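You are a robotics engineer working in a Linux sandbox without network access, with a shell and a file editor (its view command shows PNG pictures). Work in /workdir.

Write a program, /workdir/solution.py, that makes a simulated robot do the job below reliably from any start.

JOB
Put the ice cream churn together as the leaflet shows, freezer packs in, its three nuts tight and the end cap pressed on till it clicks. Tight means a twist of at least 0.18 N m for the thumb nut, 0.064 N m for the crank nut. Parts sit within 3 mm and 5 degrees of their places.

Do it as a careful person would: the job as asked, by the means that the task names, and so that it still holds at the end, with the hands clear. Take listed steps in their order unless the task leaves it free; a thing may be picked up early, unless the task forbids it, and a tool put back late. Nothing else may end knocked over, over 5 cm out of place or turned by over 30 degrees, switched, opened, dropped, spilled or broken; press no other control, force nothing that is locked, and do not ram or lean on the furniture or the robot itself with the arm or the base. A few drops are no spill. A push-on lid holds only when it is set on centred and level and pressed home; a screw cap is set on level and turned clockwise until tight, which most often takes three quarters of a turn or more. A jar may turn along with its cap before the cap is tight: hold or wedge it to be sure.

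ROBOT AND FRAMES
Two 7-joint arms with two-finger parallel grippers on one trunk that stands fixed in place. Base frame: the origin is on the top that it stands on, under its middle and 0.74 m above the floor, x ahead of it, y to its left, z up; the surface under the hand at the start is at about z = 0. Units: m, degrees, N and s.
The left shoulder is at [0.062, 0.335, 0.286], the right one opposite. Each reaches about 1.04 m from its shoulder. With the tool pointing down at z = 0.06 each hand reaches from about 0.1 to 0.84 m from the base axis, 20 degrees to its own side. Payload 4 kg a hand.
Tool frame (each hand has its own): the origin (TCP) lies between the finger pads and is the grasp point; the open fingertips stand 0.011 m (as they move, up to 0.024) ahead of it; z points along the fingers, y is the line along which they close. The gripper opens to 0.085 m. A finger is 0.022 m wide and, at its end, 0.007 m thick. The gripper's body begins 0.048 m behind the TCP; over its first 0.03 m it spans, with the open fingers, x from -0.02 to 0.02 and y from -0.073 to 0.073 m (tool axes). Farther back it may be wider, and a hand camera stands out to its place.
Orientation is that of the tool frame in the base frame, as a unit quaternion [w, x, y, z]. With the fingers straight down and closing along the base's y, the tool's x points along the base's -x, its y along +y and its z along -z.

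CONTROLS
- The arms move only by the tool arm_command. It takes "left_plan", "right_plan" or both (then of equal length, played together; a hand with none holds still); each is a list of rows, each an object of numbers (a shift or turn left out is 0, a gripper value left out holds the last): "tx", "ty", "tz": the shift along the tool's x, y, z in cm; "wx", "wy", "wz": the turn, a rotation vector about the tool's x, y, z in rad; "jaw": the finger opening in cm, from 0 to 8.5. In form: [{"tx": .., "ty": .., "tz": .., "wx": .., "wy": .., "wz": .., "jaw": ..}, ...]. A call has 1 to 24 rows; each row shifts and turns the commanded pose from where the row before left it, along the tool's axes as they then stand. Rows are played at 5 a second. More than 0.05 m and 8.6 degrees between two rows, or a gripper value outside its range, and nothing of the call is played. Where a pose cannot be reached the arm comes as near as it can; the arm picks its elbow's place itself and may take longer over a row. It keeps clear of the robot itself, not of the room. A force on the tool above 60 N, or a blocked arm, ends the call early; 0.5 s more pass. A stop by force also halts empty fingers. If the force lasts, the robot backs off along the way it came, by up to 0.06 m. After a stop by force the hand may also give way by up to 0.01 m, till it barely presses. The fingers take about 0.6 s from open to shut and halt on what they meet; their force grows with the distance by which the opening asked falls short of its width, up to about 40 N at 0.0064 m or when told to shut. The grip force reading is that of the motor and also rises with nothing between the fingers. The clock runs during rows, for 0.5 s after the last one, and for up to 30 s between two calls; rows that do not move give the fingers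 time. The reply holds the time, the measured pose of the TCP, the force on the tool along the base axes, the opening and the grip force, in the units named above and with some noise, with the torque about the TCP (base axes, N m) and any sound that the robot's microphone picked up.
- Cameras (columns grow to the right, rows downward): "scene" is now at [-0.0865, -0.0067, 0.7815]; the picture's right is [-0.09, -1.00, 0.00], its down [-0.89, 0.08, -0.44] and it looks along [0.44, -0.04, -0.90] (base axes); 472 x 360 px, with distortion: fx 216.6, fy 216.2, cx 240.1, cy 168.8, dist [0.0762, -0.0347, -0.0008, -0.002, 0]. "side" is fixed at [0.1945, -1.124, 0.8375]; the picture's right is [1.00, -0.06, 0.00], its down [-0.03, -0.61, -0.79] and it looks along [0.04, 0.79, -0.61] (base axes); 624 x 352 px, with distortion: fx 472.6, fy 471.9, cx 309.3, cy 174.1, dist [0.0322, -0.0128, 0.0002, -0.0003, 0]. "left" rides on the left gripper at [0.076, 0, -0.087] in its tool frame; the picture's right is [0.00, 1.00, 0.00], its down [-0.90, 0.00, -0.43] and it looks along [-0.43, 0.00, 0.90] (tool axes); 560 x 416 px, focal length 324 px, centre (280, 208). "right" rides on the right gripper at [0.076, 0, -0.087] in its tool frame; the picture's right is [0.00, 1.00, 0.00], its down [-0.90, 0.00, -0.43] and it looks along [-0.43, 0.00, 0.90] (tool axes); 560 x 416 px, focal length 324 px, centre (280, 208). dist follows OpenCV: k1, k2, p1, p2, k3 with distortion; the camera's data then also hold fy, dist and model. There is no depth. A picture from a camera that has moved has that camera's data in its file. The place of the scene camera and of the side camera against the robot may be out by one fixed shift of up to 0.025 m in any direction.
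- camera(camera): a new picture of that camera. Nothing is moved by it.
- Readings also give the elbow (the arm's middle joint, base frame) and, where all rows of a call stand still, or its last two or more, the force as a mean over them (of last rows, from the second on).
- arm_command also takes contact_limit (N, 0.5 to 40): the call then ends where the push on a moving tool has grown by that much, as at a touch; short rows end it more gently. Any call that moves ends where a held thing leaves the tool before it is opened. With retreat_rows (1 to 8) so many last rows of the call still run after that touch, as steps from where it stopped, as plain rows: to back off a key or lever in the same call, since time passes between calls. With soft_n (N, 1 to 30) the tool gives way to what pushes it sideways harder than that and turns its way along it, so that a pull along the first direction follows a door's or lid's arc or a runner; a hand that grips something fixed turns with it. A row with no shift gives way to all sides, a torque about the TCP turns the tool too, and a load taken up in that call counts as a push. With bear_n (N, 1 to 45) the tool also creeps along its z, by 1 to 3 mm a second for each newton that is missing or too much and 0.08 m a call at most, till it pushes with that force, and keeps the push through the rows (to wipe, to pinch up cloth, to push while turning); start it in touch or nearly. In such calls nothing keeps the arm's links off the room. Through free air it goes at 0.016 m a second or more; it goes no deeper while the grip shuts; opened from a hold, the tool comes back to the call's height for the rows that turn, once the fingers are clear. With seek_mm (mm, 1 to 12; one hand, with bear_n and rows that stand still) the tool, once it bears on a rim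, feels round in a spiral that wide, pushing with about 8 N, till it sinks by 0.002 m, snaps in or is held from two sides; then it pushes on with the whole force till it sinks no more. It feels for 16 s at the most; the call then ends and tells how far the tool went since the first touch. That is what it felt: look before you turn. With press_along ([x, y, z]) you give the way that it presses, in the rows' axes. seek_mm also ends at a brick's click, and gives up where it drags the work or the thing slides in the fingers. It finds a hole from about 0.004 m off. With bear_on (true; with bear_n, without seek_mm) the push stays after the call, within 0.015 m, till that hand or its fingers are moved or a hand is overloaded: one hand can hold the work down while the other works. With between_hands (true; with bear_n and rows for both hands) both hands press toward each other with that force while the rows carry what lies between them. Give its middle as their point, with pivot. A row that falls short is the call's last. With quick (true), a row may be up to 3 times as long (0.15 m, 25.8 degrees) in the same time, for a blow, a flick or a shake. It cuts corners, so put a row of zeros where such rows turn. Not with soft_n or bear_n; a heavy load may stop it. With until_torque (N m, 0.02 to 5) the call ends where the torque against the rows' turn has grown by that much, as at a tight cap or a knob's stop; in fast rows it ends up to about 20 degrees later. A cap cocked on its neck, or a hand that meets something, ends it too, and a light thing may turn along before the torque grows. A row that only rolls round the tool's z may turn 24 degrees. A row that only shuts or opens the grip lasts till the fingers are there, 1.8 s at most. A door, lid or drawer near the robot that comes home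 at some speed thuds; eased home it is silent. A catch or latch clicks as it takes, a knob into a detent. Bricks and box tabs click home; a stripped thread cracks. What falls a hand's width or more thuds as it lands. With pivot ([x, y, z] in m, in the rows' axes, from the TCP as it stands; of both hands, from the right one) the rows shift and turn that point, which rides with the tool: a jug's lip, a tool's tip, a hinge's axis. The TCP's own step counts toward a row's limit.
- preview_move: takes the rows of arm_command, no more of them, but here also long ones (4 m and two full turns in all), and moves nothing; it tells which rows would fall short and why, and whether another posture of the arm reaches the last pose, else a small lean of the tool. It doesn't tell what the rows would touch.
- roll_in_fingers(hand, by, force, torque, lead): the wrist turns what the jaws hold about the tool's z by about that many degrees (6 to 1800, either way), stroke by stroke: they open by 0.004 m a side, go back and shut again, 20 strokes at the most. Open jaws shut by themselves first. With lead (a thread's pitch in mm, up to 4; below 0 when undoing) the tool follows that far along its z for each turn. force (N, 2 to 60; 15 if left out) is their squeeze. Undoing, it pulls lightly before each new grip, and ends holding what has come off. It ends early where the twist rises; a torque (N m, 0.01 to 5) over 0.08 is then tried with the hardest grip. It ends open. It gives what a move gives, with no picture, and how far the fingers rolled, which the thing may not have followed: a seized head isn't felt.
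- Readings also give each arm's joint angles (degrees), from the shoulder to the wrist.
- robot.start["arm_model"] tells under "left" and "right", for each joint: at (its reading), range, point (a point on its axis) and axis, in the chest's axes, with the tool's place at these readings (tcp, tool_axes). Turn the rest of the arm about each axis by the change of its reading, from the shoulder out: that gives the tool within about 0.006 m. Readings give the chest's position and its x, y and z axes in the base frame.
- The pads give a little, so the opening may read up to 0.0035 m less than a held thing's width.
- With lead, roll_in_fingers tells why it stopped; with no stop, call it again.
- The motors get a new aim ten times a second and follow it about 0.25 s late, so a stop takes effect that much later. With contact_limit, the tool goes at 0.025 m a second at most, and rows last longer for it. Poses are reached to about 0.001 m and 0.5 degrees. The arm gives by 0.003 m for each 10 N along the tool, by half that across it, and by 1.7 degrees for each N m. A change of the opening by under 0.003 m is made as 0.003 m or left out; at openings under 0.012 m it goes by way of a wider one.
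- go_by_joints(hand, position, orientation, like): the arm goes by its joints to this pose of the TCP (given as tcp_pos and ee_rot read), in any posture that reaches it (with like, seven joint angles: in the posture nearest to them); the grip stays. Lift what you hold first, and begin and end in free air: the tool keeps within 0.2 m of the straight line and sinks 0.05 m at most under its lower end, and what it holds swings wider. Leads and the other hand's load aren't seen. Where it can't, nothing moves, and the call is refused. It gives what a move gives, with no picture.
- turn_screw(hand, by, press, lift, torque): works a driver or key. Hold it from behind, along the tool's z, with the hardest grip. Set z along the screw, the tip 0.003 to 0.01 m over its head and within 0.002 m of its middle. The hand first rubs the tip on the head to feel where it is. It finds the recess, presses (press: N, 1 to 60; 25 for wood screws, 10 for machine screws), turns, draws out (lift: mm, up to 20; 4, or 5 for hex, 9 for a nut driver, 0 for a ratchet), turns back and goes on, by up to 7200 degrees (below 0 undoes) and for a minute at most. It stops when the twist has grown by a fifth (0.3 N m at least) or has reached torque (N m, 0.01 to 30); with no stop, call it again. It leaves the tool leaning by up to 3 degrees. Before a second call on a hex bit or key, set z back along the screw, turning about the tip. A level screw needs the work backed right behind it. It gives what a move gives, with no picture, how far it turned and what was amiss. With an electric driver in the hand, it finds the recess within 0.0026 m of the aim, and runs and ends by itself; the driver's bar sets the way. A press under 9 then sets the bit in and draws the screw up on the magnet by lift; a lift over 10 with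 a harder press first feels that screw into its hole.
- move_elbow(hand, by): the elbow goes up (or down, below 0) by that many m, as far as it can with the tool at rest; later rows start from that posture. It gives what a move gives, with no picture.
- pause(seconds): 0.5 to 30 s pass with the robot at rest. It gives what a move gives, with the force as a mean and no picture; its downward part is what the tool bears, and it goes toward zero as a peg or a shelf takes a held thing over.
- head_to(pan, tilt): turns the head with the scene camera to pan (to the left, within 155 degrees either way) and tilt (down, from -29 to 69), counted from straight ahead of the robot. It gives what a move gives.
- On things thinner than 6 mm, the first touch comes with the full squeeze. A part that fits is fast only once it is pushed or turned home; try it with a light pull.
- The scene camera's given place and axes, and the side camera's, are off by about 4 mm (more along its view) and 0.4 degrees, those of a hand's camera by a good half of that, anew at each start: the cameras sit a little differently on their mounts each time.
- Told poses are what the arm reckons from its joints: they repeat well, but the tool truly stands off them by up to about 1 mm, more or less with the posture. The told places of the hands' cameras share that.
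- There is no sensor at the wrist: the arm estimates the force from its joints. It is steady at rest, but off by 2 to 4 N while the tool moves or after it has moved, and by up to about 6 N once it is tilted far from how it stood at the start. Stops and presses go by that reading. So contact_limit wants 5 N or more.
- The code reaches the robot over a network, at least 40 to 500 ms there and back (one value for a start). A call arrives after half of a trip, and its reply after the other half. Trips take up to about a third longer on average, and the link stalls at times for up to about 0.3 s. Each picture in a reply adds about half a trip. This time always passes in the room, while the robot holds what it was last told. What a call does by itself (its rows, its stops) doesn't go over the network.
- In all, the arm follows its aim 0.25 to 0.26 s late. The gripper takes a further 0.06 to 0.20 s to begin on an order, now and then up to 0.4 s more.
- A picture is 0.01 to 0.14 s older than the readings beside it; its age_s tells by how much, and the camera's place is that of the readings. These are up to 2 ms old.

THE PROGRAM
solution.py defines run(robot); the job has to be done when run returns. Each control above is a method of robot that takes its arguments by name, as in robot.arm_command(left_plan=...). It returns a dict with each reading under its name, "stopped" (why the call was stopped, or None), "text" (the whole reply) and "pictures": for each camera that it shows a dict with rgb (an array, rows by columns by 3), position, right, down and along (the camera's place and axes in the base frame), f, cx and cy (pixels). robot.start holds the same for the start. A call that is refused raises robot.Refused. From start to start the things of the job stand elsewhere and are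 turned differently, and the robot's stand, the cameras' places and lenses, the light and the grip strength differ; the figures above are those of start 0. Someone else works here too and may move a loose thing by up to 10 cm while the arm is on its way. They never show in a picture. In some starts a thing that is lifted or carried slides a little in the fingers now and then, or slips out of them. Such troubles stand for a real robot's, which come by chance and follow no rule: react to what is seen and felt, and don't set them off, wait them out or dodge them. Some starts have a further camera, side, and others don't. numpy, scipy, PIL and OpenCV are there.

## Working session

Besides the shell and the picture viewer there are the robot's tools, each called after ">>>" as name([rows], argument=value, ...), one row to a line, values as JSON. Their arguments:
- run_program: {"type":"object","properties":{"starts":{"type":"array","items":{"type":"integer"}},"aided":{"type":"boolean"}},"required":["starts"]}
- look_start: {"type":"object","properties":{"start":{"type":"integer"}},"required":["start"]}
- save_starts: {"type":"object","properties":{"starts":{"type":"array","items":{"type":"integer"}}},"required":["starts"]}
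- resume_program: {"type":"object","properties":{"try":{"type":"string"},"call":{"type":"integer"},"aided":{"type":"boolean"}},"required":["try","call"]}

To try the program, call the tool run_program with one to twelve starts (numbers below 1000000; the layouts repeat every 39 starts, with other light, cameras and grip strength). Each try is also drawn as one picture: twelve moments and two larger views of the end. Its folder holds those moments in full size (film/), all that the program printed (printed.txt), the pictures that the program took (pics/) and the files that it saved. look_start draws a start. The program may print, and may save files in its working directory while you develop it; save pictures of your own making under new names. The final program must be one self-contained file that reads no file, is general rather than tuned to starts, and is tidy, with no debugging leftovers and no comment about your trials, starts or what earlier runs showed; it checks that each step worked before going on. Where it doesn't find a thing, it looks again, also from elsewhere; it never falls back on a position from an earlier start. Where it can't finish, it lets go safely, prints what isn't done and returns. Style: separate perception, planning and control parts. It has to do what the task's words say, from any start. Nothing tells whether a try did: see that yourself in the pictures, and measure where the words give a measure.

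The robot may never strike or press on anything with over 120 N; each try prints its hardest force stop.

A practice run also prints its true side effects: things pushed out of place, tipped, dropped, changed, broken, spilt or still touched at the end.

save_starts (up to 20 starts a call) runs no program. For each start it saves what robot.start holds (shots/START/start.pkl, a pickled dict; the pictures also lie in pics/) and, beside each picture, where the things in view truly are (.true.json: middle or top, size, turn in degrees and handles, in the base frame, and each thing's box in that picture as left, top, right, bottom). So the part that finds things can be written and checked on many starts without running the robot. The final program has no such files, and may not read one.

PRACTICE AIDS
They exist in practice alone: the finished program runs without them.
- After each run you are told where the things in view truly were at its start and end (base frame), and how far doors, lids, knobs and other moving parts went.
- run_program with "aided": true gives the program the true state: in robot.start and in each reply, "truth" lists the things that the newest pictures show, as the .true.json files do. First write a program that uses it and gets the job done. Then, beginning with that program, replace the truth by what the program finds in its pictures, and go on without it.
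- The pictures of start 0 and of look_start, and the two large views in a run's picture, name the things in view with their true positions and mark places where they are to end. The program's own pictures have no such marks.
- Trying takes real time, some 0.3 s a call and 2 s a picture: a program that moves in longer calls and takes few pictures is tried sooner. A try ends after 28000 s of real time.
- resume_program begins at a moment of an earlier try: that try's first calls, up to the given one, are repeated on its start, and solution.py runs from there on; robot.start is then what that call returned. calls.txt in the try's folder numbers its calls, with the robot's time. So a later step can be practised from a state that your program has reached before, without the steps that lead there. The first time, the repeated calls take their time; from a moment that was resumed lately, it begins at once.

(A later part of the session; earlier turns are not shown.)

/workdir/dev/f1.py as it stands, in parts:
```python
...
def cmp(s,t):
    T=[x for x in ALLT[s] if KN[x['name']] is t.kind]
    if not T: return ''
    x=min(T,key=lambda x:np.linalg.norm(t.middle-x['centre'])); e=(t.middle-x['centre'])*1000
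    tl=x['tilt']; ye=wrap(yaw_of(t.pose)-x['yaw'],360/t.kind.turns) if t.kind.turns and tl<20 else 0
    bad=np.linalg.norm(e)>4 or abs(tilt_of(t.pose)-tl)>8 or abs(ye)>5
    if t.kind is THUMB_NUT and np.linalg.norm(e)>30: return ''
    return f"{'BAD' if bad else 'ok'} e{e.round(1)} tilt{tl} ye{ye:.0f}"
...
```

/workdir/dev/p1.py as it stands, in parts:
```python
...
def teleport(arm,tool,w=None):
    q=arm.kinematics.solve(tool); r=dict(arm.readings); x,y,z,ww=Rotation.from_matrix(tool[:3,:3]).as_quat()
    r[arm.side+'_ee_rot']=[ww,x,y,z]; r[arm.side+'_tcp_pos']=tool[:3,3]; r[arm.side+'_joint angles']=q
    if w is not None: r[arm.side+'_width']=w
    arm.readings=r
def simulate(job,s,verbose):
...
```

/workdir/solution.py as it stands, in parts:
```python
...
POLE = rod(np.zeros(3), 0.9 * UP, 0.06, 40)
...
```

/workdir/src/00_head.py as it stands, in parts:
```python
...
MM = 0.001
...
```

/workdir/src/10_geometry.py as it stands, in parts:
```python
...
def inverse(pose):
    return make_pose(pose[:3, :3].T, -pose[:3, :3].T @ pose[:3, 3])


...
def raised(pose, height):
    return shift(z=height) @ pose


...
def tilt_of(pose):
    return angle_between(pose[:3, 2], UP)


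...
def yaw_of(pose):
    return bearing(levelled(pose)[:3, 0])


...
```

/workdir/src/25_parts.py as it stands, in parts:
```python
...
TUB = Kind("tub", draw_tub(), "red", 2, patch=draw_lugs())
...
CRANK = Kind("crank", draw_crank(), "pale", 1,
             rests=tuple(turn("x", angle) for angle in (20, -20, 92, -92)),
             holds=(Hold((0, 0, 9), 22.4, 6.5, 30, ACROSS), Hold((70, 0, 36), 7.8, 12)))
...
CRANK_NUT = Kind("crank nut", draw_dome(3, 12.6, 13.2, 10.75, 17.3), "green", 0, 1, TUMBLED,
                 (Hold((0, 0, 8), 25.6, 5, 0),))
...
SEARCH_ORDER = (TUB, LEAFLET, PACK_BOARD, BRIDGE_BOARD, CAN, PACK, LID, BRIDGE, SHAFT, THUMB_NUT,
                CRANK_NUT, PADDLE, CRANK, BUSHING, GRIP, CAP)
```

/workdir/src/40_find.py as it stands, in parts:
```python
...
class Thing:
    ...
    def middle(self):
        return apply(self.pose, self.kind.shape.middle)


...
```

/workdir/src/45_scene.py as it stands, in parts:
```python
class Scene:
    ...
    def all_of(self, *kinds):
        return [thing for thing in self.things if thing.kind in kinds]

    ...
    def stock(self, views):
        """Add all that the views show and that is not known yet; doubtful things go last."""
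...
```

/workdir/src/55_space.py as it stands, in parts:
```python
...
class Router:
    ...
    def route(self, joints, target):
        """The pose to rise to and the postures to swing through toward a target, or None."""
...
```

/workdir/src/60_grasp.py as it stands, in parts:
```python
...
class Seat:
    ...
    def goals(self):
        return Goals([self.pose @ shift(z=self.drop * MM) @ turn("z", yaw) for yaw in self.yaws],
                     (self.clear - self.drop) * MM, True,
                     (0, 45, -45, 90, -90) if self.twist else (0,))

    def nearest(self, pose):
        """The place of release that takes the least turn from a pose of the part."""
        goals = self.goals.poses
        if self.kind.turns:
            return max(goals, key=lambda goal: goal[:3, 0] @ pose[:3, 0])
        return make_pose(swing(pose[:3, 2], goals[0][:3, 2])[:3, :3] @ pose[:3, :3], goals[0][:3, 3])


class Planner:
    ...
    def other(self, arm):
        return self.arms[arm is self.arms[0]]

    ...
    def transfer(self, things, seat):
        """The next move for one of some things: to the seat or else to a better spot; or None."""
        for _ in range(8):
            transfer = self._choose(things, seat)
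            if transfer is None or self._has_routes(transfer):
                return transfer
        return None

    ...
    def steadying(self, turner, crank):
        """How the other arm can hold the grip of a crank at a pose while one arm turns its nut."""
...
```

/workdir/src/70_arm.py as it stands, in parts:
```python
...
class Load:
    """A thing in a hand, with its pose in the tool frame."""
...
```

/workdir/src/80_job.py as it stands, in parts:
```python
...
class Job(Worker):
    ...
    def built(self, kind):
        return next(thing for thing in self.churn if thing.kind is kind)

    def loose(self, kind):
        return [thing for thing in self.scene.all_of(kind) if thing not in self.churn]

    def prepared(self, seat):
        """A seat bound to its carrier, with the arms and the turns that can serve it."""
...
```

```bash
cd /workdir; cat src/80_job.py; cat dev/trace.py dev/skip.py dev/p1.py dev/f1.py dev/lg.sh
```

```text
# ======================================================================================
# The job
# ======================================================================================

# The leaflet's steps in their order.
SEATS = (Seat(CAN, TUB, shift(z=FLOOR), 9, 140),
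         Seat(SHAFT, CAN, shift(z=5), 13, 135, SQUARE),
         *(Seat(PADDLE, SHAFT, shift(z=z), 180 - z, 205 - z, SQUARE, drop=93 - z, aside=35)
           for z in (18, 46, 74)),
         Seat(LID, CAN, shift(z=112), 67, 95, aside=55),
         *(Seat(PACK, TUB, sleeve @ shift(z=FLOOR), 23, 160, ACROSS) for sleeve in SLEEVES),
         Seat(BRIDGE, TUB, shift(z=149.5), 47, 80, ALONG),
         *(Seat(THUMB_NUT, TUB, stud @ shift(z=157.3), 10.7, 50, twist=0.25) for stud in STUDS),
         Seat(BUSHING, BRIDGE, shift(z=-0.3), 48, 75, aside=20),
         Seat(CRANK, SHAFT, shift(z=150), 30, 60, SQUARE, aside=20),
         Seat(GRIP, CRANK, CRANK_PIN @ shift(z=7.7), 56, 80, aside=20),
         Seat(CRANK_NUT, CRANK, shift(z=16), 14, 65, twist=0.1),
         Seat(CAP, CRANK, CRANK_PIN @ shift(z=54), 10, 45))

# How far the parts that carry others can stand off their seats: slide, lift, lean and spin.
PLAY = {CAN: (1.5 * MM, 0.01 * MM, 0.01, 0.01), SHAFT: (1.5 * MM, 0.01 * MM, 0.01, 5),
        BRIDGE: (1.5 * MM, 0.01 * MM, 0.01, 2), CRANK: (1.2 * MM, 0.3 * MM, 1, 5)}


class Job(Worker):
    """The assembly of the churn."""

    def __init__(self, robot):
        super().__init__(robot)
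        self.churn = []

    def built(self, kind):
        return next(thing for thing in self.churn if thing.kind is kind)

    def loose(self, kind):
        return [thing for thing in self.scene.all_of(kind) if thing not in self.churn]

    def prepared(self, seat):
        """A seat bound to its carrier, with the arms and the turns that can serve it."""
        seat = replace(seat, parent=self.built(seat.carrier))
        if seat.kind is CRANK:
            holds = {yaw: cheapest(self.planner.steadying(arm, seat.pose @ turn("z", yaw))
                                   for arm in self.arms) for yaw in seat.yaws}
            best = cheapest(holds.values())
            seat.yaws = tuple(yaw for yaw, hold in holds.items()
                              if not best or (hold and hold.cost < best.cost + 3))
        if seat.kind is CRANK_NUT:
            holds = [self.planner.steadying(arm, seat.parent.pose) for arm in self.arms]
            best = cheapest(holds)
            seat.arms = tuple(arm for arm, hold in zip(self.arms, holds)
                              if hold and hold.cost < best.cost + 4)
        seat.arms = self.planner.finishers(seat)
        if not seat.arms:
            raise Trouble(f"the place of the {seat.kind.name} is out of reach")
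        return seat

    def move_with(self, thing, pose):
        """Give a part of the churn a new pose; all that rides on it moves along."""
        motion = pose @ inverse(thing.pose)
        riders = [part for part, seat in zip(self.churn[1:], SEATS)
                  if thing.kind is TUB or seat.carrier is thing.kind is CRANK]
        for part in [thing, *riders]:
            part.pose = motion @ part.pose

    def refit(self, thing, view, held, spread, pose=None):
        blockers = [other.body for other in self.churn if other is not thing] + held
        return fit_shape(thing.kind.shape, thing.pose if pose is None else pose, [view], spread,
                         blockers)

    def track(self, arm, view):
        """Measure the tub and the parts that carry others; returns whether the tub was seen."""
        other = self.other(arm)
        held = [(gripper_shape(round(2 * other.opening / MM)), other.pose)]
        if arm.load:
            held.append((arm.load.thing.kind.shape, view.tool @ arm.load.in_hand))
        tub = self.churn[0]
        fit = self.refit(tub, view, held, freedom(3 * MM, 0.01 * MM, 0.01, 2))
        if fit.support < 0.55:
            return False
        self.move_with(tub, fit.pose)
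        for thing in self.churn:
            if thing.kind in PLAY:
                fit = self.refit(thing, view, held, freedom(*PLAY[thing.kind]))
                if thing.kind is CRANK and fit.support < 0.6:
                    fit = max((self.refit(thing, view, held, freedom(*PLAY[CRANK]),
                                          thing.pose @ turn("z", yaw)) for yaw in range(0, 360, 12)),
                              key=lambda fit: fit.support * (fit.count > 60))
                if fit.support > 0.55 and fit.count > 25:
                    self.move_with(thing, fit.pose)
        return True

    def find_tub_again(self, arm):
        """The tub has been moved: look for it from above."""
        tub = self.churn[0]
        views = self.overlook(arm, tub.pose[:3, 3])
        known, self.scene.things = self.scene.things, [
            thing for thing in self.scene.things if thing not in self.churn]
        found = self.scene.find(TUB, views, tub.middle, 0.25)
        self.scene.things = known
        if found and found.score > Scene.SURE:
            flip = 180 * (found.pose[:3, 0] @ tub.pose[:3, 0] < 0)
            self.move_with(tub, found.pose @ turn("z", flip))

    def hover(self, arm, seat, goal):
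        """Bring the part in a hand over its seat, and measure both from there."""
        tool = raised(seat.nearest(goal), seat.goals.rise) @ inverse(arm.load.in_hand)
        spot = shift(*-seat.aside * MM * unit(tool[:3, 0] * [1, 1, 0])) @ tool
        if arm.kinematics.solve(spot) is None or self.planner.route(arm, spot) is None:
            spot = tool
        with self.on_trial(arm, raised(tool, -seat.goals.rise)):
            self.travel(arm, spot)
        view = self.look(arm)
        self.check_load(arm, view)
        return self.track(arm, view)

    @staticmethod
    def over_seat(arm, seat, height):
        """The pose of the tool that holds its part at a height over the place of release."""
        return raised(seat.nearest(arm.part), height) @ inverse(arm.load.in_hand)

    @staticmethod
    def shortfall(arm, seat):
        return arm.part[2, 3] - seat.nearest(arm.part)[2, 3]

    def lower(self, arm, seat):
        """Lower the part in a hand till it touches; returns whether it got to where it should."""
        entry = (seat.entry - seat.drop) * MM
        stages = [(entry + 0.012, 0.005), (entry + 0.003, 0.003), (min(entry, 0.012) - 0.004, 0.004),
                  (0 if seat.drop else -0.007, 0.002)]
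        touched = any(arm.feel(self.over_seat(arm, seat, height), pace) for height, pace in stages
                      if height < self.shortfall(arm, seat))
        left = 8.8 if seat.twist or seat.kind is CAP else 2.5
        return (touched or seat.drop) and self.shortfall(arm, seat) < left * MM

    def insert(self, arm, seat, goal):
        """Bring the part in a hand into its seat; one that catches is measured anew and felt in."""
        for seek in (0, 3, 6):
            if not self.hover(arm, seat, goal):
                self.find_tub_again(arm)
                continue
            goal = seat.nearest(arm.part)
            arm.glide(self.over_seat(arm, seat, seat.goals.rise))
            if self.lower(arm, seat):
                return
            if seek and self.shortfall(arm, seat) > 0:
                before = arm.pose
                arm.press(9, seek_mm=seek)
                if before[2, 3] - arm.pose[2, 3] > 1.5 * MM and self.lower(arm, seat):
                    return
            arm.feel(raised(arm.pose, seat.goals.rise - self.shortfall(arm, seat)))
        raise Trouble(f"the {seat.kind.name} does not go into its place")

    def nut_height(self, arm, seat, nut):
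        """Measure how far a nut between the open fingers stands above its seat."""
        view = self.look(arm)
        height = nut.pose[2, 3] - seat.pose[2, 3]
        self.track(arm, view)
        spread = freedom(0.3 * MM, 1.5 * MM, 0.01, 0.01)
        nut.pose = self.refit(nut, view, [], spread, raised(seat.pose, height)).pose
        return nut.pose[2, 3] - seat.pose[2, 3]

    def screw(self, arm, seat):
        """Turn the nut that a hand has set on its thread down till it is tight."""
        load, arm.load = arm.load, None
        nut = load.thing
        nut.pose = raised(seat.pose, self.height_of(arm.pose @ load.in_hand, seat))
        self.scene.things.append(nut)
        grasp = grasp_pose(load.hold, 0, 0)[2, 3]
        confirmed = False
        for _ in range(12):
            tight = arm.roll(90 if confirmed else 540, force=15, torque=seat.twist)
            nut.pose = raised(nut.pose, 0 if tight else -1.5 * MM)
            height = self.nut_height(arm, seat, nut)
            if tight and height < 2 * MM and confirmed:
                return
            confirmed = tight
            upright = levelled(arm.pose @ OVER) @ OVER
            arm.glide(make_pose(upright[:3, :3], seat.pose[:3, 3] + (max(height, 0) + grasp) * UP))
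        raise Trouble(f"the {seat.kind.name} does not get tight")

    @staticmethod
    def height_of(pose, seat):
        return pose[2, 3] - seat.pose[2, 3]

    def screw_crank_nut(self, arm, seat):
        """The crank would turn along with its nut, so the other hand holds it by the grip."""
        hold = self.planner.steadying(arm, seat.parent.pose)
        if hold is None:
            raise Trouble("the crank cannot be held")
        holder = hold.arm
        with self.on_trial(holder, hold.tool):
            holder.set_jaw(hold.opening)
            self.travel(holder, hold.standoff)
            self.close_on(hold)
        holder.set_jaw(holder.opening + 3.2 * MM)
        try:
            self.screw(arm, seat)
        finally:
            holder.set_jaw(hold.opening)
            holder.glide(hold.standoff)

    def snap_on(self, arm, seat):
        """Press the cap in a hand, harder each time, till it clicks."""
        if not any(arm.press(force) for force in (20, 32, 45)):
            raise Trouble(f"the {seat.kind.name} does not click")

    def install(self, seat):
        """Fetch a part, fit it, fasten it and draw the hand back."""
        if not self.loose(seat.kind):
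            self.search(seat.kind)
        arm, goal = self.fetch(self.loose(seat.kind), seat)
        thing = arm.load.thing
        self.insert(arm, seat, goal)
        place = raised(seat.nearest(arm.part), -seat.drop * MM) if seat.kind.turns else seat.pose
        if seat.twist:
            (self.screw_crank_nut if seat.kind is CRANK_NUT else self.screw)(arm, seat)
        else:
            if seat.kind is CAP:
                self.snap_on(arm, seat)
            elif seat.kind is LID:
                arm.press(20)
            self.check_load(arm, self.look(arm))
            self.let_go(arm, place)
        arm.glide(raised(arm.pose, 0.05))
        self.churn.append(thing)
        self.confirm(arm, thing)

    def confirm(self, arm, thing):
        view = self.look(arm)
        self.track(arm, view)
        return self.refit(thing, view, [], freedom(1.5 * MM, 1.5 * MM, 2, 2 if thing.kind.turns else 0.01))

    def persist(self, action, attempts):
        """Try an action, and after trouble put things in order and try again."""
        for attempt in range(attempts):
            try:
                self.recover()
                return action()
            except Trouble:
                if attempt == attempts - 1:
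                    raise

    def begin(self):
        self.take_stock()
        if not self.scene.all_of(TUB):
            raise Trouble("the tub is nowhere to be seen")
        self.churn = self.scene.all_of(TUB)

    def assemble(self):
        if not self.churn:
            self.persist(self.begin, 2)
        for seat in SEATS[len(self.churn) - 1:]:
            self.persist(lambda: self.install(self.prepared(seat)), 8)

    def withdraw(self):
        """Put down what is held and take both hands away."""
        for arm in self.arms:
            arm.lost = None
        for arm in self.arms:
            self.persist(lambda: self.park(arm), 3)


def run(robot):
    job = Job(robot)
    try:
        job.assemble()
    except Trouble as trouble:
        undone = [seat.kind.name for seat in SEATS[max(len(job.churn) - 1, 0):]]
        print(f"Stopped, because {trouble}. Not fitted: {', '.join(undone)}.")
    try:
        job.withdraw()
    except Trouble as trouble:
        print(f"The hands are not clear, because {trouble}.")


# ---- development tracing
import pickle, os, time, traceback
np.set_printoptions(precision=2, suppress=True, linewidth=200)
LOG = open('log.txt', 'w'); CALLS = [0]; NV = [0]; T0 = time.time()
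def fmt(a):
    if isinstance(a, (float, np.floating)): return f'{a:.3g}'
    if isinstance(a, np.ndarray): return '[' + ' '.join(f'{x:.3f}' if abs(a).max() < 0.8 and len(a) == 3 and False else f'{x:.2f}' for x in a.ravel()) + ']'
    if isinstance(a, (tuple, list)): return '(' + ' '.join(map(fmt, a)) + ')'
    return str(a)
def note(*a): print(*map(fmt, a), file=LOG, flush=True)
class Traced:
    def __init__(s, r): s._r = r; s.start = r.start; s.Refused = r.Refused
    def __getattr__(s, n):
        f = getattr(s._r, n)
        def g(**k):
            CALLS[0] += 1
            try: r = f(**k)
            except s.Refused as e: note('  REFUSED', n, e); raise
            t = r.get('text', '')
            extra = [l for l in t.split('\n') if l and not l.startswith(('left_', 'right_', 'time', 'chest', 'head', 'left joints', 'right joints'))]
            if n != 'camera' and (r.get('stopped') or extra): note('  #', CALLS[0], n, {a: b for a, b in k.items() if 'plan' not in a and a not in ('position', 'orientation', 'like', 'press_along')}, r.get('stopped'), '|'.join(extra)[:600])
            return r
        return g
_look = Worker.look
def look(self, arm):
    v = _look(self, arm); NV[0] += 1
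    pickle.dump(dict(v.__dict__, side=arm.side, things=[(t.kind.name, t.pose) for t in self.scene.things],
                     load=arm.load and (arm.load.thing.kind.name, arm.load.in_hand, arm.load.hold.point)), open(f'v{NV[0]:03d}.pkl', 'wb'))
    note('  view', NV[0], 'call', CALLS[0]); return v
Worker.look = look
def checkpoint(job):
    note('== step', len(job.churn), job.next_seat().kind.name, 'call', CALLS[0], 't', job.arms[0].readings['time'], job.arms[1].readings['time'], 'real', time.time() - T0)
    st = dict(things=[(t.kind.name, t.pose, t.score) for t in job.scene.things], churn=[job.scene.things.index(t) for t in job.churn], clutter=job.scene.clutter, table=job.scene.table,
              arms=[dict(kin=a.kinematics.__dict__, cam=a.camera.__dict__, readings={k: v for k, v in a.readings.items() if k not in ('pictures',)}) for a in job.arms], call=CALLS[0], start=START[0])
    pickle.dump(st, open(f'state{len(job.churn):02d}.pkl', 'wb'))
START = [None]
def restore(robot, path):
    st = pickle.load(open(path, 'rb')); K = {k.name: k for k in SEARCH_ORDER}
    robot.start = START[0] = st['start']; job = Job(robot)
    job.scene.things += [Thing(K[n], p, s) for n, p, s in st['things']]; job.churn = [job.scene.things[i] for i in st['churn']]
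    job.scene.clutter, job.scene.table = st['clutter'], st['table']
    for a, d in zip(job.arms, st['arms']): a.camera.__dict__.update(d['cam']); a.readings = d['readings']
    CALLS[0] = st['call']; return job
def run(robot):
    robot = Traced(robot)
    if robot.start.get('time', 0) > 0 or 'arm_model' not in robot.start: job = restore(robot, open('/workdir/tmp/resume.txt').read().strip())
    else: START[0] = dict(robot.start, pictures={k: v for k, v in robot.start['pictures'].items() if k in ('left', 'right')}); job = Job(robot)
    try: job.assemble(); print('finished')
    except Exception as e:
        note(traceback.format_exc()); print('step', len(job.churn), repr(e))

_seats = Job.seats
Job.seats = lambda self: [s for s in _seats(self) if s.kind not in (PADDLE, PACK)]
# offline planning check on surveyed starts
from f1 import *
import types
def note(*a): pass
K={k.name:k for k in SEARCH_ORDER}
def mk(s):
    d=pickle.load(open(f'/workdir/shots/{s}/start.pkl','rb'))
    job=Job(types.SimpleNamespace(start=d)); vs=load(s); job.scene.outline_table(vs)
    job.scene.things+=[Thing(K[n],p) for n,p in pickle.load(open(f'/workdir/tmp/found{s}.pkl','rb'))]
    job.churn=job.scene.all_of(TUB); return job
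def teleport(arm,tool,w=None):
    q=arm.kinematics.solve(tool); r=dict(arm.readings); x,y,z,ww=Rotation.from_matrix(tool[:3,:3]).as_quat()
    r[arm.side+'_ee_rot']=[ww,x,y,z]; r[arm.side+'_tcp_pos']=tool[:3,3]; r[arm.side+'_joint angles']=q
    if w is not None: r[arm.side+'_width']=w
    arm.readings=r
def simulate(job,s,verbose):
    for a in job.arms: teleport(a,a.parking)
    while seat:=job.next_seat():
        if not job.loose(seat.kind): print(s,'missing',seat.kind.name); return
        thing=min(job.loose(seat.kind),key=lambda t:tilt_of(t.pose))
        for k in range(4):
            t0=time.time(); tr=job.planner.transfer(thing,seat); t1=time.time()
            if tr is None: print(s,seat.kind.name,'NO PLAN',thing.middle.round(3),round(tilt_of(thing.pose))); break
            p=tr.pick; arm=p.arm; teleport(job.other(arm),job.other(arm).parking); teleport(arm,arm.pose,max(p.opening,0.05))
            r1=job.planner.route(arm,p.standoff); teleport(arm,p.tool,p.hold.width*MM); arm.load=Load(thing,p.hold,p.in_hand); job.scene.things.remove(thing)
            tool=tr.goal@inverse(p.in_hand); r2=job.planner.route(arm,raised(tool,seat.rise if tr.final else 0.04))
            if verbose or not tr.final or tr.cost>8 or not r1 or not r2 or len(r1[1])+len(r2[1])>2:
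                print(s,seat.kind.name,thing.middle.round(2),f'tilt {tilt_of(thing.pose):.0f}',arm.side,'pitch',p.pitch,f'slope {180-tilt_of(p.tool):.0f} open {p.opening/MM-p.hold.width:.0f} cost {p.cost:.1f} {tr.cost:.1f}','final' if tr.final else tr.goal[:3,3].round(2),[r and f'{r[0][2,3]:.2f}/{len(r[1])}' for r in(r1,r2)],f'{t1-t0:.1f}s {time.time()-t1:.1f}s')
            arm.load=None; job.scene.things.append(thing); thing.pose=tr.goal; teleport(arm,raised(tool,0.06 if not tr.final else min(0.08,seat.rise)))
            if tr.final: break
        thing.pose=raised(seat.nearest(thing.pose),-seat.drop*MM); job.churn.append(thing)
if __name__=='__main__':
    for s in [int(a) for a in sys.argv[1:] if a!='-v']:
        t0=time.time(); simulate(mk(s),s,'-v' in sys.argv); print(s,f'{time.time()-t0:.0f}s')
from c3 import *
KN={'churn tub':TUB,'cream can':CAN,'dasher shaft':SHAFT,'paddle':PADDLE,'can lid':LID,'freezer pack':PACK,'bridge':BRIDGE,'thumb nut':THUMB_NUT,'bushing':BUSHING,'crank':CRANK,'crank grip':GRIP}
def robot_hulls(s,v):
    d=pickle.load(open(f'/workdir/shots/{s}/start.pkl','rb')); H=list(MAST)
    for h in('left','right'):
        K=Kinematics(d['arm_model'][h],d['chest position']); H.append(rod(K.shoulder*[1,1,0],K.shoulder+[0,0,.06],0.056))
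    return H+[h for b in gripper_bodies(v) for h in hulls_of(*b)]
def load(s):
    vs=prep(survey(s))
    for v in vs: v.robot=robot_hulls(s,v)
    return vs
def cmp(s,t):
    T=[x for x in ALLT[s] if KN[x['name']] is t.kind]
    if not T: return ''
    x=min(T,key=lambda x:np.linalg.norm(t.middle-x['centre'])); e=(t.middle-x['centre'])*1000
    tl=x['tilt']; ye=wrap(yaw_of(t.pose)-x['yaw'],360/t.kind.turns) if t.kind.turns and tl<20 else 0
    bad=np.linalg.norm(e)>4 or abs(tilt_of(t.pose)-tl)>8 or abs(ye)>5
    if t.kind is THUMB_NUT and np.linalg.norm(e)>30: return ''
    return f"{'BAD' if bad else 'ok'} e{e.round(1)} tilt{tl} ye{ye:.0f}"
if __name__=='__main__':
    verbose='-v' in sys.argv
    for s in [int(a) for a in sys.argv[1:] if a!='-v'] or sorted(SURV):
        vs=load(s); sc=Scene(); t00=time.time(); sc.outline_table(vs); low=[]
        for kind in(TUB,LEAFLET,PACK_BOARD,BRIDGE_BOARD,CAN,PACK,LID,BRIDGE,SHAFT,THUMB_NUT,CRANK_NUT,PADDLE,CRANK,BUSHING,GRIP,CAP):
            for i in range(kind.count):
                t0=time.time(); t=sc.find(kind,vs)
                if t is None: print(s,kind.name,'NONE'); continue
                sc.things.append(t); c=cmp(s,t); low.append(f'{t.score:.2f}'[1:])
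                if verbose or 'BAD' in c or t.score<0.55: print(s,kind.name,t.middle.round(3),f'tilt {tilt_of(t.pose):.0f} yaw {yaw_of(t.pose):.0f}',c,round(t.score,2),f'{time.time()-t0:.1f}s')
        print(s,f'{time.time()-t00:.0f}s',*low)
        pickle.dump([(t.kind.name,t.pose) for t in sc.things],open(f'/workdir/tmp/found{s}.pkl','wb'))
#!/bin/bash
# lg.sh run from-pattern lines
sed -E 's/(left|right) joints allow a turn about the tool.s z of: \[[^]]*\]\|?//; s/: the force on the tool changed.*tool got//' /workdir/runs/$1/log.txt | grep -v -E "^  # [0-9]+ arm_command \{('contact_limit': [0-9]+)?\} None *$" | awk -v p="$2" '$0~p{f=1} f' | head -${3:-60} | cut -c1-${4:-220}
```

```bash
cd /workdir; df -h . | tail -1; du -sh runs; ls runs | tail -8; ls runs/012_start1 | head -30; ls runs/012_start1/pics | head -8; ls runs/012_start1/pics | wc -l; cat dev/lib.py dev/c3.py dev/top.py dev/why.py dev/data.py; free -m
```

```text
/dev/vda        252G  2.1G   80G   3% /
521M	runs
010_start5
010_start7
010_start9
011_start0
011_start9
012_start1
012_start12
012_start24
calls.txt
film.png
log.txt
printed.txt
solution.py
state01.pkl
state02.pkl
state03.pkl
state04.pkl
state05.pkl
state06.pkl
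state07.pkl
state08.pkl
state09.pkl
state10.pkl
state11.pkl
v001.pkl
v002.pkl
v003.pkl
v004.pkl
v005.pkl
v006.pkl
v007.pkl
v008.pkl
v009.pkl
v010.pkl
v011.pkl
v012.pkl
v013.pkl
v014.pkl
0
import glob,pickle,sys,time,json
import numpy as np, cv2
def loadsrc(g,upto='99'):
    for f in sorted(glob.glob('/workdir/src/*.py')):
        if f.split('/')[-1][:2]<=upto: exec(compile(open(f).read(),f,'exec'),g)
loadsrc(globals())
from PIL import Image
np.set_printoptions(precision=4,suppress=True,linewidth=170)
TOLD={'left':make_pose((turn('z',90)@turn('x',-25.46))[:3,:3],[0.0748,0.0012,-0.0870]),'right':make_pose((turn('z',90)@turn('x',-25.48))[:3,:3],[0.0767,0.00095,-0.0861])}
def rawview(d,h,width=0.0853,mount=None):
    R=np.array([d['right'],d['down'],d['along']]).T; u,s,vt=np.linalg.svd(R)
    cam=make_pose(u@vt,d['position']); tool=cam@inverse(TOLD[h])
    v=View(np.ascontiguousarray(d['rgb']),cam if mount is None else tool@mount,d['f'],(d['cx']-0.5,d['cy']-0.5),tool,width); v.hand=h
    return v
def loadview(f,h=None,width=None,mounts=None):
    d=pickle.load(open(f,'rb')); h=h or d['hand']
    if width is None: width=d['width'] if 'width' in d else d['state'].get(h+'_width',0.0853)
    return rawview(d,h,width,mounts and mounts[h])
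def overlay(view,items,scale=4,pad=12,box=None,grip=True,size=None):
    pts=[]
    for it in items:
        sh,pose=it[:2]
        c=Contours(sh,pose,view,(gripper_bodies(view) if grip else [])+[i[:2] for i in items if i is not it],2,3000); pts.append(c.pixels)
    allp=np.concatenate(pts)
    if box is None:
        if len(allp)==0: allp=np.array([[0,0],[559,415.]])
        box=np.r_[np.maximum(allp.min(0)-pad,0),np.minimum(allp.max(0)+pad,[560,416])].astype(int)
    im=view.rgb[box[1]:box[3],box[0]:box[2]]
    if size: scale=size/max(im.shape[:2])
    im=cv2.resize(im,None,fx=scale,fy=scale,interpolation=cv2.INTER_CUBIC)
    cols=[(0,255,0),(255,0,255),(0,255,255),(255,255,0)]
    for k,p in enumerate(pts):
        for u in p:
            q=((u-box[:2]+0.5)*scale-0.5).round().astype(int); cv2.rectangle(im,tuple(q),tuple(q+(scale>2)),cols[k%4],-1)
    return im
def sheet(ims,out='/workdir/tmp/m.png',W=1800,labels=None):
    x=y=h=0; pos=[]
    for im in ims:
        if x+im.shape[1]>W and x: x=0;y+=h;h=0
        pos.append((x,y)); x+=im.shape[1]+2; h=max(h,im.shape[0]+2)
    S=np.zeros((y+h,max(p[0]+i.shape[1] for p,i in zip(pos,ims)),3),np.uint8)
    for k,((x,y),im) in enumerate(zip(pos,ims)):
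        S[y:y+im.shape[0],x:x+im.shape[1]]=im
        if labels: cv2.putText(S,str(labels[k]),(x+2,y+12),0,0.42,(255,255,0),1,cv2.LINE_AA)
    Image.fromarray(S).save(out)
def pview(f):
    d=pickle.load(open(f,'rb')); v=View(d['rgb'],d['camera'],d['focal'],d['centre'],d['tool'],d['opening']); v.side=d.get('side'); return v
SURV={int(p.split('start')[1]):p for p in glob.glob('/workdir/runs/009_start*')+glob.glob('/workdir/runs/010_start*')}
def survey(s): return [pview(f) for f in sorted(glob.glob(SURV[s]+'/v??.pkl'))]
ALLT=pickle.load(open('/workdir/tmp/allt.pkl','rb'))
def tview(run,n):
    d=pickle.load(open(f'/workdir/runs/{run}/v{n:03d}.pkl','rb')); v=View(d['rgb'],d['camera'],d['focal'],d['centre'],d['tool'],d['opening'])
    K={k.name:k for k in SEARCH_ORDER}
    v.side,v.tint,v.robot=d['side'],d['tint'],d['robot']; v.things=[Thing(K[n],p) for n,p in d['things']]
    v.load=d['load'] and Thing(K[d['load'][0]],v.tool@d['load'][1]); return v
def show(run,ns,ov=True,scale=1.0,W=1700):
    ims=[]
    for n in ns:
        v=tview(run,n); items=[t.body for t in v.things if t.kind.loose and v.frames(v.project(t.middle[None]),-150)[0]]+([v.load.body] if v.load else [])
        ims.append(overlay(v,items,scale=scale,box=np.array([0,0,560,416])) if ov and items else cv2.resize(v.rgb,None,fx=scale,fy=scale,interpolation=cv2.INTER_AREA if scale<1 else cv2.INTER_CUBIC))
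    sheet(ims,W=W,labels=ns)
from lib import *
def prep(vs):
    for h in('left','right'):
        t=table_tint([v for v in vs if v.side==h])
        for v in vs:
            if v.side==h: v.tint=t
    return vs
if __name__=='__main__':
    PAL=dict(wood=(90,60,30),plywood=(200,180,110),grey=(230,230,230),black=(255,0,255),brown=(255,120,0),red=(255,0,0),yellow=(255,255,0),green=(0,255,0),blue=(0,0,255),teal=(0,200,200))
    ims=[]
    for s,idx in((4,(0,8,11)),(9,(0,3,8)),(21,(2,3,9)),(38,(3,9,7)),(7,(1,9,10)),(29,(1,8,9))):
        vs=prep(survey(s)); print(s,vs[0].tint,vs[-1].tint)
        for i in idx[:2]:
            v=vs[i]; im=np.zeros(v.rgb.shape,np.float32)
            for c,col in PAL.items():
                m=colour_map(v,c)[...,None]; im=im*(1-m)+m*np.array(col)
            ims.append(cv2.resize(im.astype(np.uint8),None,fx=.83,fy=.83,interpolation=cv2.INTER_AREA))
    sheet(ims,W=1900)
# top view of a scene for planning
from p1 import *
def topview(job,sc=900,extra=()):
    im=np.full((int(.85*sc),int(1.7*sc),3),255,np.uint8)
    P=lambda p:np.c_[(0.85-p[:,1])*sc,(0.75-p[:,0])*sc].astype(np.int32)
    for t in sorted(job.scene.things,key=lambda t:t.kind.loose):
        col=dict(red=(220,0,0),blue=(0,0,255),yellow=(200,180,0),green=(0,160,0),black=(0,0,0),brown=(130,70,0),plywood=(220,200,150)).get(t.kind.colour,(120,120,120))
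        for h in hulls_of(*t.body): cv2.polylines(im,[cv2.convexHull(P(h))],True,col,1,cv2.LINE_AA)
    for h in job.scene.clutter+[POLE]+[a.hulls()[0] for a in job.arms]: cv2.polylines(im,[cv2.convexHull(P(h))],True,(0,150,150),1,cv2.LINE_AA)
    for h in extra: cv2.polylines(im,[cv2.convexHull(P(h))],True,(255,0,255),1,cv2.LINE_AA)
    return im
if __name__=='__main__':
    S=[int(a) for a in sys.argv[1:]]; sheet([topview(mk(s),520) for s in S],labels=S)
from p1 import *
def why(job,thing,show=40):
    pl=job.planner; part=squared(thing); own=apply(part,thing.kind.shape.fine); n=0
    for arm in job.arms:
        space=pl.space(arm,apply(part,np.array(thing.kind.holds[0].point)*MM),[thing])
        for hi,hold in enumerate(thing.kind.holds):
            for az,pitch in itertools.product(hold.azimuths,PITCHES):
                tool=part@grasp_pose(hold,az,pitch); slope=180-tilt_of(tool)
                if slope>62 or abs(tool[2,1])>.2: continue
                qs=[arm.kinematics.solve(p) for p in(tool,tool@shift(z=-STANDOFF),raised(tool,.08))]
                if qs[0] is None: continue
                if abs(wrap(bearing(tool[:3,0])-bearing(tool[:3,3]-arm.kinematics.shoulder)))>400: continue
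                fl=space.floor_room(hand_solid(round(hold.width)),tool); tool=raised(tool,max(.0012-fl,0))
                print(arm.side,hi,az,pitch,f'slope {slope:.0f}',[q is not None for q in qs],f'arm {space.arm_room(arm.kinematics,qs[0])*1000:.0f} floor {fl*1000:.1f}','hand',[round(space.hand_room(tool@shift(z=-b),(hold.width+8)*MM)*1000) for b in(0,.02,.045,.07)],'own',round(hand_solid(round(hold.width+8)).distance(tool,own)*1000))
                n+=1
                if n>show: return
if __name__=='__main__':
  for s,k in((5,PACK),(30,PACK),(5,CAP),(19,BRIDGE)):
    job=mk(s)
    for a in job.arms: teleport(a,a.parking)
    t=max(job.loose(k),key=lambda t:tilt_of(t.pose))
    for o in job.loose(k)+job.loose(BUSHING)+job.loose(LID):
        if o is not t: job.scene.things.remove(o)
    print(s,k.name,len(job.planner.picks(t,False))); why(job,t,24)
from pfit import *
import padfit
def mount(views):
    vs=[]
    for v in views:
        u=View(v.rgb,TOLD[v.hand],v.focal,v.centre,None,v.opening); vs.append(u)
    f=fit_shape(padfit.pads(padfit.P,vs[0]),np.eye(4),vs,freedom(.003,.004,.3,.3))
    return inverse(f.pose)@TOLD[views[0].hand]
def mounts(s):
    d=pickle.load(open(f'/workdir/shots/{s}/start.pkl','rb'))
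    return {h:mount([rawview(d['pictures'][h],h)]) for h in('left','right')}
M0=mounts(0); M2=mounts(2)
def V5(n): return loadview(f'/workdir/runs/005_start0/{n}.pkl','left' if n[:-1] in('can','shaft','pack','lid','nut') else 'right',0.0853,M0)
def V8(n): return loadview(f'/workdir/runs/008_start2/{n}.pkl',mounts=M2)
def at(x,y,z,yaw=0): return shift(x,y,z)@turn('z',yaw)
               total        used        free      shared  buff/cache   available
Mem:            3984         271        3809          13          55        3713
Swap:              0           0           0ls: cannot access 'runs/012_start1/pics': No such file or directory
ls: cannot access 'runs/012_start1/pics': No such file or directory
```

```bash
cd /workdir/dev; export OMP_NUM_THREADS=1 OPENBLAS_NUM_THREADS=1
python - <<'E'
import re
s=open('f1.py').read()
a=s.index("        for kind in(TUB"); b=s.index("        print(s,f'{time.time()-t00")
s=s[:a]+'''        sc.stock(vs)
        for kind in SEARCH_ORDER:
            if len(sc.all_of(kind))<kind.count: print(s,kind.name,'NONE')
        for t in sc.things:
            c=cmp(s,t); low.append(f'{t.score:.2f}'[1:])
            if verbose or 'BAD' in c or t.score<0.55: print(s,t.kind.name,t.middle.round(3),f'tilt {tilt_of(t.pose):.0f} yaw {yaw_of(t.pose):.0f}',c,round(t.score,2))
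'''+s[b:]
open('f1.py','w').write(s)
s=open('top.py').read().replace('[POLE]','MAST'); open('top.py','w').write(s)
s=open('p1.py').read()
a=s.index("def simulate"); b=s.index("if __name__")
s=s[:a]+'''def simulate(job,s,verbose,only=None):
    for a in job.arms: teleport(a,a.parking)
    for seat in SEATS:
        if not job.loose(seat.kind): print(s,'missing',seat.kind.name); return
        t0=time.time()
        try: seat=job.prepared(seat)
        except Trouble as e: print(s,e); seat=replace(seat,parent=job.built(seat.carrier),arms=tuple(job.arms))
        things=job.loose(seat.kind); thing=things[0]; tp=time.time()-t0
        if seat.kind in(CRANK,CRANK_NUT) and verbose: print(s,seat.kind.name,seat.yaws[:4],[a.side for a in seat.arms],f'{tp:.1f}s')
        for k in range(4):
            t0=time.time(); tr=job.planner.transfer(things,seat); t1=time.time()
            if tr is None: print(s,seat.kind.name,'NO PLAN',thing.middle.round(3),round(tilt_of(thing.pose)),f'{t1-t0:.1f}s'); break
            thing=tr.thing; things=[thing]; final=tr.goals.final
            p=tr.pick; arm=p.arm; teleport(job.other(arm),job.other(arm).parking); teleport(arm,arm.pose,max(p.opening,0.05))
            r1=job.planner.route(arm,p.standoff); teleport(arm,p.tool,p.hold.width*MM); arm.load=Load(thing,p.hold,p.in_hand); job.scene.things.remove(thing)
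            tool=tr.goal@inverse(p.in_hand); r2=job.planner.route(arm,raised(tool,seat.goals.rise if final else 0.04))
            if verbose or not final or tr.cost>9 or not r1 or not r2 or len(r1[1])+len(r2[1])>3 or t1-t0>8:
                print(s,seat.kind.name,thing.middle.round(2),f'tilt {tilt_of(thing.pose):.0f}',arm.side,'pitch',p.pitch,f'slope {180-tilt_of(p.tool):.0f} open {p.opening/MM-p.hold.width:.0f} cost {p.cost:.1f} {tr.cost:.1f}','final' if final else tr.goal[:3,3].round(2),[r and f'{r[0][2,3]:.2f}/{len(r[1])}' for r in(r1,r2)],f'{t1-t0:.1f}s {time.time()-t1:.1f}s')
            if final and seat.kind is CRANK_NUT:
                teleport(arm,tool); h=job.planner.steadying(arm,seat.parent.pose)
                r=h and job.planner.route(h.arm,h.standoff)
                print(s,'holder',h and (h.arm.side,h.pitch,round(h.cost,1)),r and f'{r[0][2,3]:.2f}/{len(r[1])}')
            arm.load=None; job.scene.things.append(thing); thing.pose=tr.goal; teleport(arm,raised(tool,0.05))
            if final: break
        thing.pose=raised(seat.nearest(thing.pose),-seat.drop*MM); job.churn.append(thing)
'''+s[b:]
open('p1.py','w').write(s)
E
(python f1.py 0 1 4 5 7 9 12 > ../tmp/a.txt 2>&1 &  python f1.py 16 19 21 24 29 30 38 > ../tmp/b.txt 2>&1; wait); cat ../tmp/a.txt ../tmp/b.txt
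```

```text
0 26s .80 .81 .72 .76 .93 .76 .75 .68 .68 .83 .77 .74 .89 .79 .81 .83 .84 .79 .82 .88 .64 .75
1 freezer pack [0.279 0.301 0.063] tilt 0 yaw 91 ok e[-0.6  0.5 -0.2] tilt0 ye1 0.53
1 crank [ 0.312 -0.321  0.04 ] tilt 2 yaw -19 BAD e[0.2 5.4 2. ] tilt18 ye3 0.73
1 23s .72 .84 .60 .74 .89 .67 .60 .57 .53 .89 .78 .68 .84 .82 .78 .79 .79 .76 .73 .86 .59 .72
4 freezer pack [0.27  0.136 0.063] tilt 0 yaw 91 ok e[-0.3 -1.  -0.2] tilt0 ye1 0.52
4 23s .73 .81 .69 .74 .87 .75 .68 .62 .52 .90 .75 .74 .90 .89 .78 .80 .78 .76 .75 .86 .64 .63
5 freezer pack [0.339 0.351 0.063] tilt 0 yaw 91 ok e[-0.8  0.7 -0.2] tilt0 ye1 0.54
5 25s .80 .83 .69 .75 .86 .76 .67 .65 .54 .90 .77 .66 .85 .83 .86 .85 .81 .77 .82 .86 .63 .77
7 25s .79 .87 .67 .75 .91 .74 .70 .67 .57 .92 .79 .75 .86 .86 .78 .83 .81 .80 .77 .86 .73 .74
9 crank grip [ 0.339 -0.462  0.031] tilt 0 yaw 0 ok e[-0.1  0.8 -0.5] tilt0 ye0 0.54
9 23s .77 .87 .68 .77 .93 .77 .67 .63 .55 .87 .77 .74 .89 .89 .80 .80 .77 .75 .81 .82 .69 .54
12 25s .80 .87 .63 .76 .93 .73 .68 .62 .56 .91 .77 .75 .92 .88 .85 .83 .81 .78 .84 .86 .69 .73
16 freezer pack [0.34  0.45  0.063] tilt 0 yaw 90 ok e[-0.3  0.  -0.2] tilt0 ye-0 0.53
16 freezer pack [0.28  0.45  0.063] tilt 0 yaw 90 ok e[-0.3  0.2 -0.2] tilt0 ye0 0.53
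16 28s .76 .84 .59 .76 .86 .68 .63 .53 .53 .91 .78 .68 .87 .83 .79 .84 .81 .80 .80 .87 .60 .70
19 freezer pack [0.346 0.453 0.063] tilt 0 yaw 90 ok e[-0.9  0.8 -0.2] tilt0 ye-1 0.52
19 23s .81 .86 .62 .75 .83 .76 .70 .65 .52 .90 .81 .72 .86 .86 .81 .83 .81 .79 .82 .88 .70 .73
21 26s .74 .85 .66 .75 .82 .70 .68 .67 .64 .90 .76 .71 .84 .82 .78 .80 .78 .77 .79 .86 .73 .73
24 pack board [0.322 0.531 0.016] tilt 0 yaw 4  0.5
24 freezer pack [0.386 0.446 0.063] tilt 0 yaw 93 ok e[ 0.5  0.1 -0.2] tilt0 ye-0 0.55
24 freezer pack [0.326 0.442 0.063] tilt 0 yaw 93 ok e[ 0.8 -1.3 -0.2] tilt0 ye0 0.49
24 26s .76 .80 .50 .76 .85 .60 .63 .55 .49 .86 .79 .68 .79 .76 .79 .80 .78 .78 .81 .85 .64 .78
29 freezer pack [0.288 0.157 0.063] tilt 0 yaw 92 ok e[-0.7  0.9 -0.2] tilt0 ye0 0.54
29 26s .80 .88 .63 .77 .90 .68 .61 .57 .54 .92 .79 .78 .90 .89 .81 .79 .79 .78 .72 .84 .70 .70
30 27s .78 .86 .69 .74 .97 .77 .71 .67 .57 .93 .76 .74 .92 .91 .77 .80 .79 .73 .79 .84 .69 .74
38 freezer pack [0.279 0.147 0.063] tilt 0 yaw 93 ok e[-0.3 -0.1 -0.2] tilt0 ye1 0.52
38 27s .77 .81 .66 .77 .81 .70 .67 .60 .52 .90 .78 .68 .84 .83 .80 .85 .81 .77 .82 .85 .74 .76
```

```bash
cd /workdir/dev; export OMP_NUM_THREADS=1 OPENBLAS_NUM_THREADS=1
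(timeout 550 python p1.py 0 -v > ../tmp/a.txt 2>&1 &  timeout 550 python p1.py 1 4 5 > ../tmp/b.txt 2>&1; wait); cat ../tmp/a.txt ../tmp/b.txt
```

```text
0 can [0.41 0.33 0.07] tilt 0 left pitch 0 slope 0 open 14 cost 0.4 1.1 final ['0.38/1', '0.34/1'] 0.6s 0.1s
0 shaft [0.46 0.15 0.1 ] tilt 0 left pitch 0 slope 0 open 14 cost 0.2 0.2 final ['0.21/1', '0.33/1'] 0.3s 0.1s
0 paddle [ 0.25 -0.3   0.02] tilt 0 left pitch 0 slope 0 open 14 cost 0.3 0.7 final ['0.26/1', '0.17/1'] 0.5s 0.1s
0 paddle [ 0.48 -0.32  0.02] tilt 0 right pitch 0 slope 0 open 14 cost 0.5 1.6 final ['0.38/1', '0.20/1'] 0.3s 0.2s
0 paddle [ 0.35 -0.3   0.02] tilt 0 right pitch 0 slope 0 open 14 cost 0.7 1.1 final ['0.26/1', '0.23/1'] 0.2s 0.2s
0 lid [0.1  0.18 0.01] tilt 0 right pitch 0 slope 0 open 14 cost 0.2 0.3 final ['0.26/1', '0.27/1'] 0.5s 0.1s
0 freezer pack [0.22 0.15 0.06] tilt 0 right pitch 0 slope 0 open 14 cost 0.2 1.5 final ['0.24/1', '0.34/1'] 5.8s 0.2s
0 freezer pack [0.48 0.07 0.05] tilt 0 right pitch 0 slope 0 open 14 cost 0.3 1.5 final ['0.24/1', '0.30/1'] 4.7s 0.2s
0 freezer pack [0.32 0.19 0.06] tilt 0 right pitch 0 slope 0 open 14 cost 0.2 1.5 final ['0.21/1', '0.22/1'] 3.0s 0.1s
0 freezer pack [0.39 0.22 0.06] tilt 0 right pitch 0 slope 0 open 14 cost 0.3 1.6 final ['0.18/1', '0.19/1'] 1.9s 0.1s
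0 bridge [ 0.35 -0.21  0.02] tilt 0 right pitch 0 slope 0 open 14 cost 0.4 0.8 final ['0.24/1', '0.22/1'] 0.2s 0.1s
0 thumb nut [0.29 0.34 0.02] tilt 0 right pitch 10 slope 10 open 14 cost 1.2 2.9 [0.37 0.32 0.01] ['0.25/1', '0.07/1'] 1.9s 0.1s
0 thumb nut [0.37 0.32 0.02] tilt 0 left pitch 0 slope 0 open 14 cost 0.7 1.4 final ['0.38/1', '0.24/1'] 0.2s 0.3s
0 thumb nut [0.18 0.32 0.01] tilt 43 right pitch -45 slope 11 open 14 cost 6.5 9.1 [0.13 0.22 0.  ] ['0.38/2', '0.06/1'] 1.0s 1.0s
0 thumb nut [0.13 0.22 0.01] tilt 0 right pitch 0 slope 0 open 14 cost 0.8 1.1 final ['0.08/3', '0.30/1'] 0.2s 0.3s
0 bushing [ 0.23 -0.38  0.02] tilt 0 left pitch 10 slope 10 open 14 cost 1.7 2.8 final ['0.38/2', '0.07/1'] 0.6s 0.2s
0 crank (0, 90) ['left', 'right'] 0.7s
0 crank [ 0.33 -0.39  0.04] tilt 0 right pitch -10 slope 10 open 14 cost 1.8 2.5 final ['0.38/1', '0.13/1'] 0.2s 0.1s
0 crank grip [ 0.44 -0.42  0.03] tilt 0 right pitch 0 slope 0 open 14 cost 0.4 0.5 final ['0.25/1', '0.23/1'] 0.7s 0.2s
0 crank nut (0, 15, 30, 45) ['right'] 0.2s
0 crank nut [ 0.27 -0.47  0.01] tilt 25 right pitch 0 slope 25 open 14 cost 1.1 1.2 final ['0.29/1', '0.06/1'] 0.2s 0.1s
0 holder ('left', -65, np.float64(4.8)) 0.38/2
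0 end cap [ 0.37 -0.45  0.02] tilt 0 right pitch 0 slope 0 open 14 cost 0.5 0.9 final ['0.26/1', '0.12/1'] 0.2s 0.1s
0 31s
1 thumb nut [0.24 0.49 0.02] tilt 0 left pitch -10 slope 10 open 14 cost 1.8 3.3 [0.33 0.48 0.01] ['0.38/1', '0.07/1'] 1.9s 0.1s
1 thumb nut [0.09 0.44 0.01] tilt 0 left pitch -38 slope 38 open 14 cost 4.8 6.0 [0.33 0.48 0.01] ['0.23/1', '0.06/1'] 0.9s 0.1s
1 holder ('right', -65, np.float64(3.5)) 0.38/2
1 end cap [ 0.39 -0.33  0.01] tilt 0 left pitch 20 slope 20 open 14 cost 2.3 4.1 [ 0.39 -0.36  0.  ] ['0.29/1', '0.06/1'] 1.1s 0.1s
1 28s
4 freezer pack [0.46 0.02 0.01] tilt 90 left pitch 90 slope 2 open 14 cost 9.3 9.7 [0.5  0.43 0.01] ['0.38/2', '0.26/1'] 3.4s 0.2s
4 freezer pack [0.55 0.44 0.01] tilt 90 left pitch 60 slope 30 open 14 cost 7.9 10.2 [ 0.55  0.44 -0.  ] [None, '0.15/2'] 1.5s 0.9s
4 thumb nut [0.27 0.34 0.02] tilt 0 right pitch 0 slope 0 open 14 cost 0.8 1.4 final ['0.38/4', '0.09/1'] 0.4s 0.3s
4 bushing [ 0.22 -0.41  0.02] tilt 0 left pitch 10 slope 10 open 14 cost 1.9 2.9 final ['0.38/4', '0.07/1'] 0.4s 0.2s
4 crank nut [ 0.22 -0.46  0.02] tilt 0 right pitch -20 slope 20 open 14 cost 2.6 4.7 [ 0.13 -0.14  0.  ] ['0.26/1', '0.22/1'] 1.0s 0.4s
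4 holder ('right', -55, np.float64(3.9)) 0.38/1
4 end cap NO PLAN [ 0.166 -0.231  0.007] 99 0.3s
4 30s
5 lid [0.06 0.51 0.01] tilt 0 left pitch -20 slope 20 open 14 cost 3.2 3.4 final ['0.26/2', '0.25/2'] 0.2s 0.4s
5 freezer pack [0.15 0.28 0.01] tilt 90 right pitch -52 slope 38 open 14 cost 14.6 17.0 [ 0.35 -0.46 -0.  ] ['0.38/2', '0.26/2'] 1.7s 0.6s
5 holder ('right', -55, np.float64(3.9)) 0.38/2
5 end cap [ 0.42 -0.28  0.01] tilt 91 right pitch 45 slope 46 open 14 cost 8.2 12.0 [ 0.41 -0.3   0.  ] ['0.38/1', '0.06/1'] 0.9s 0.1s
5 23s
```

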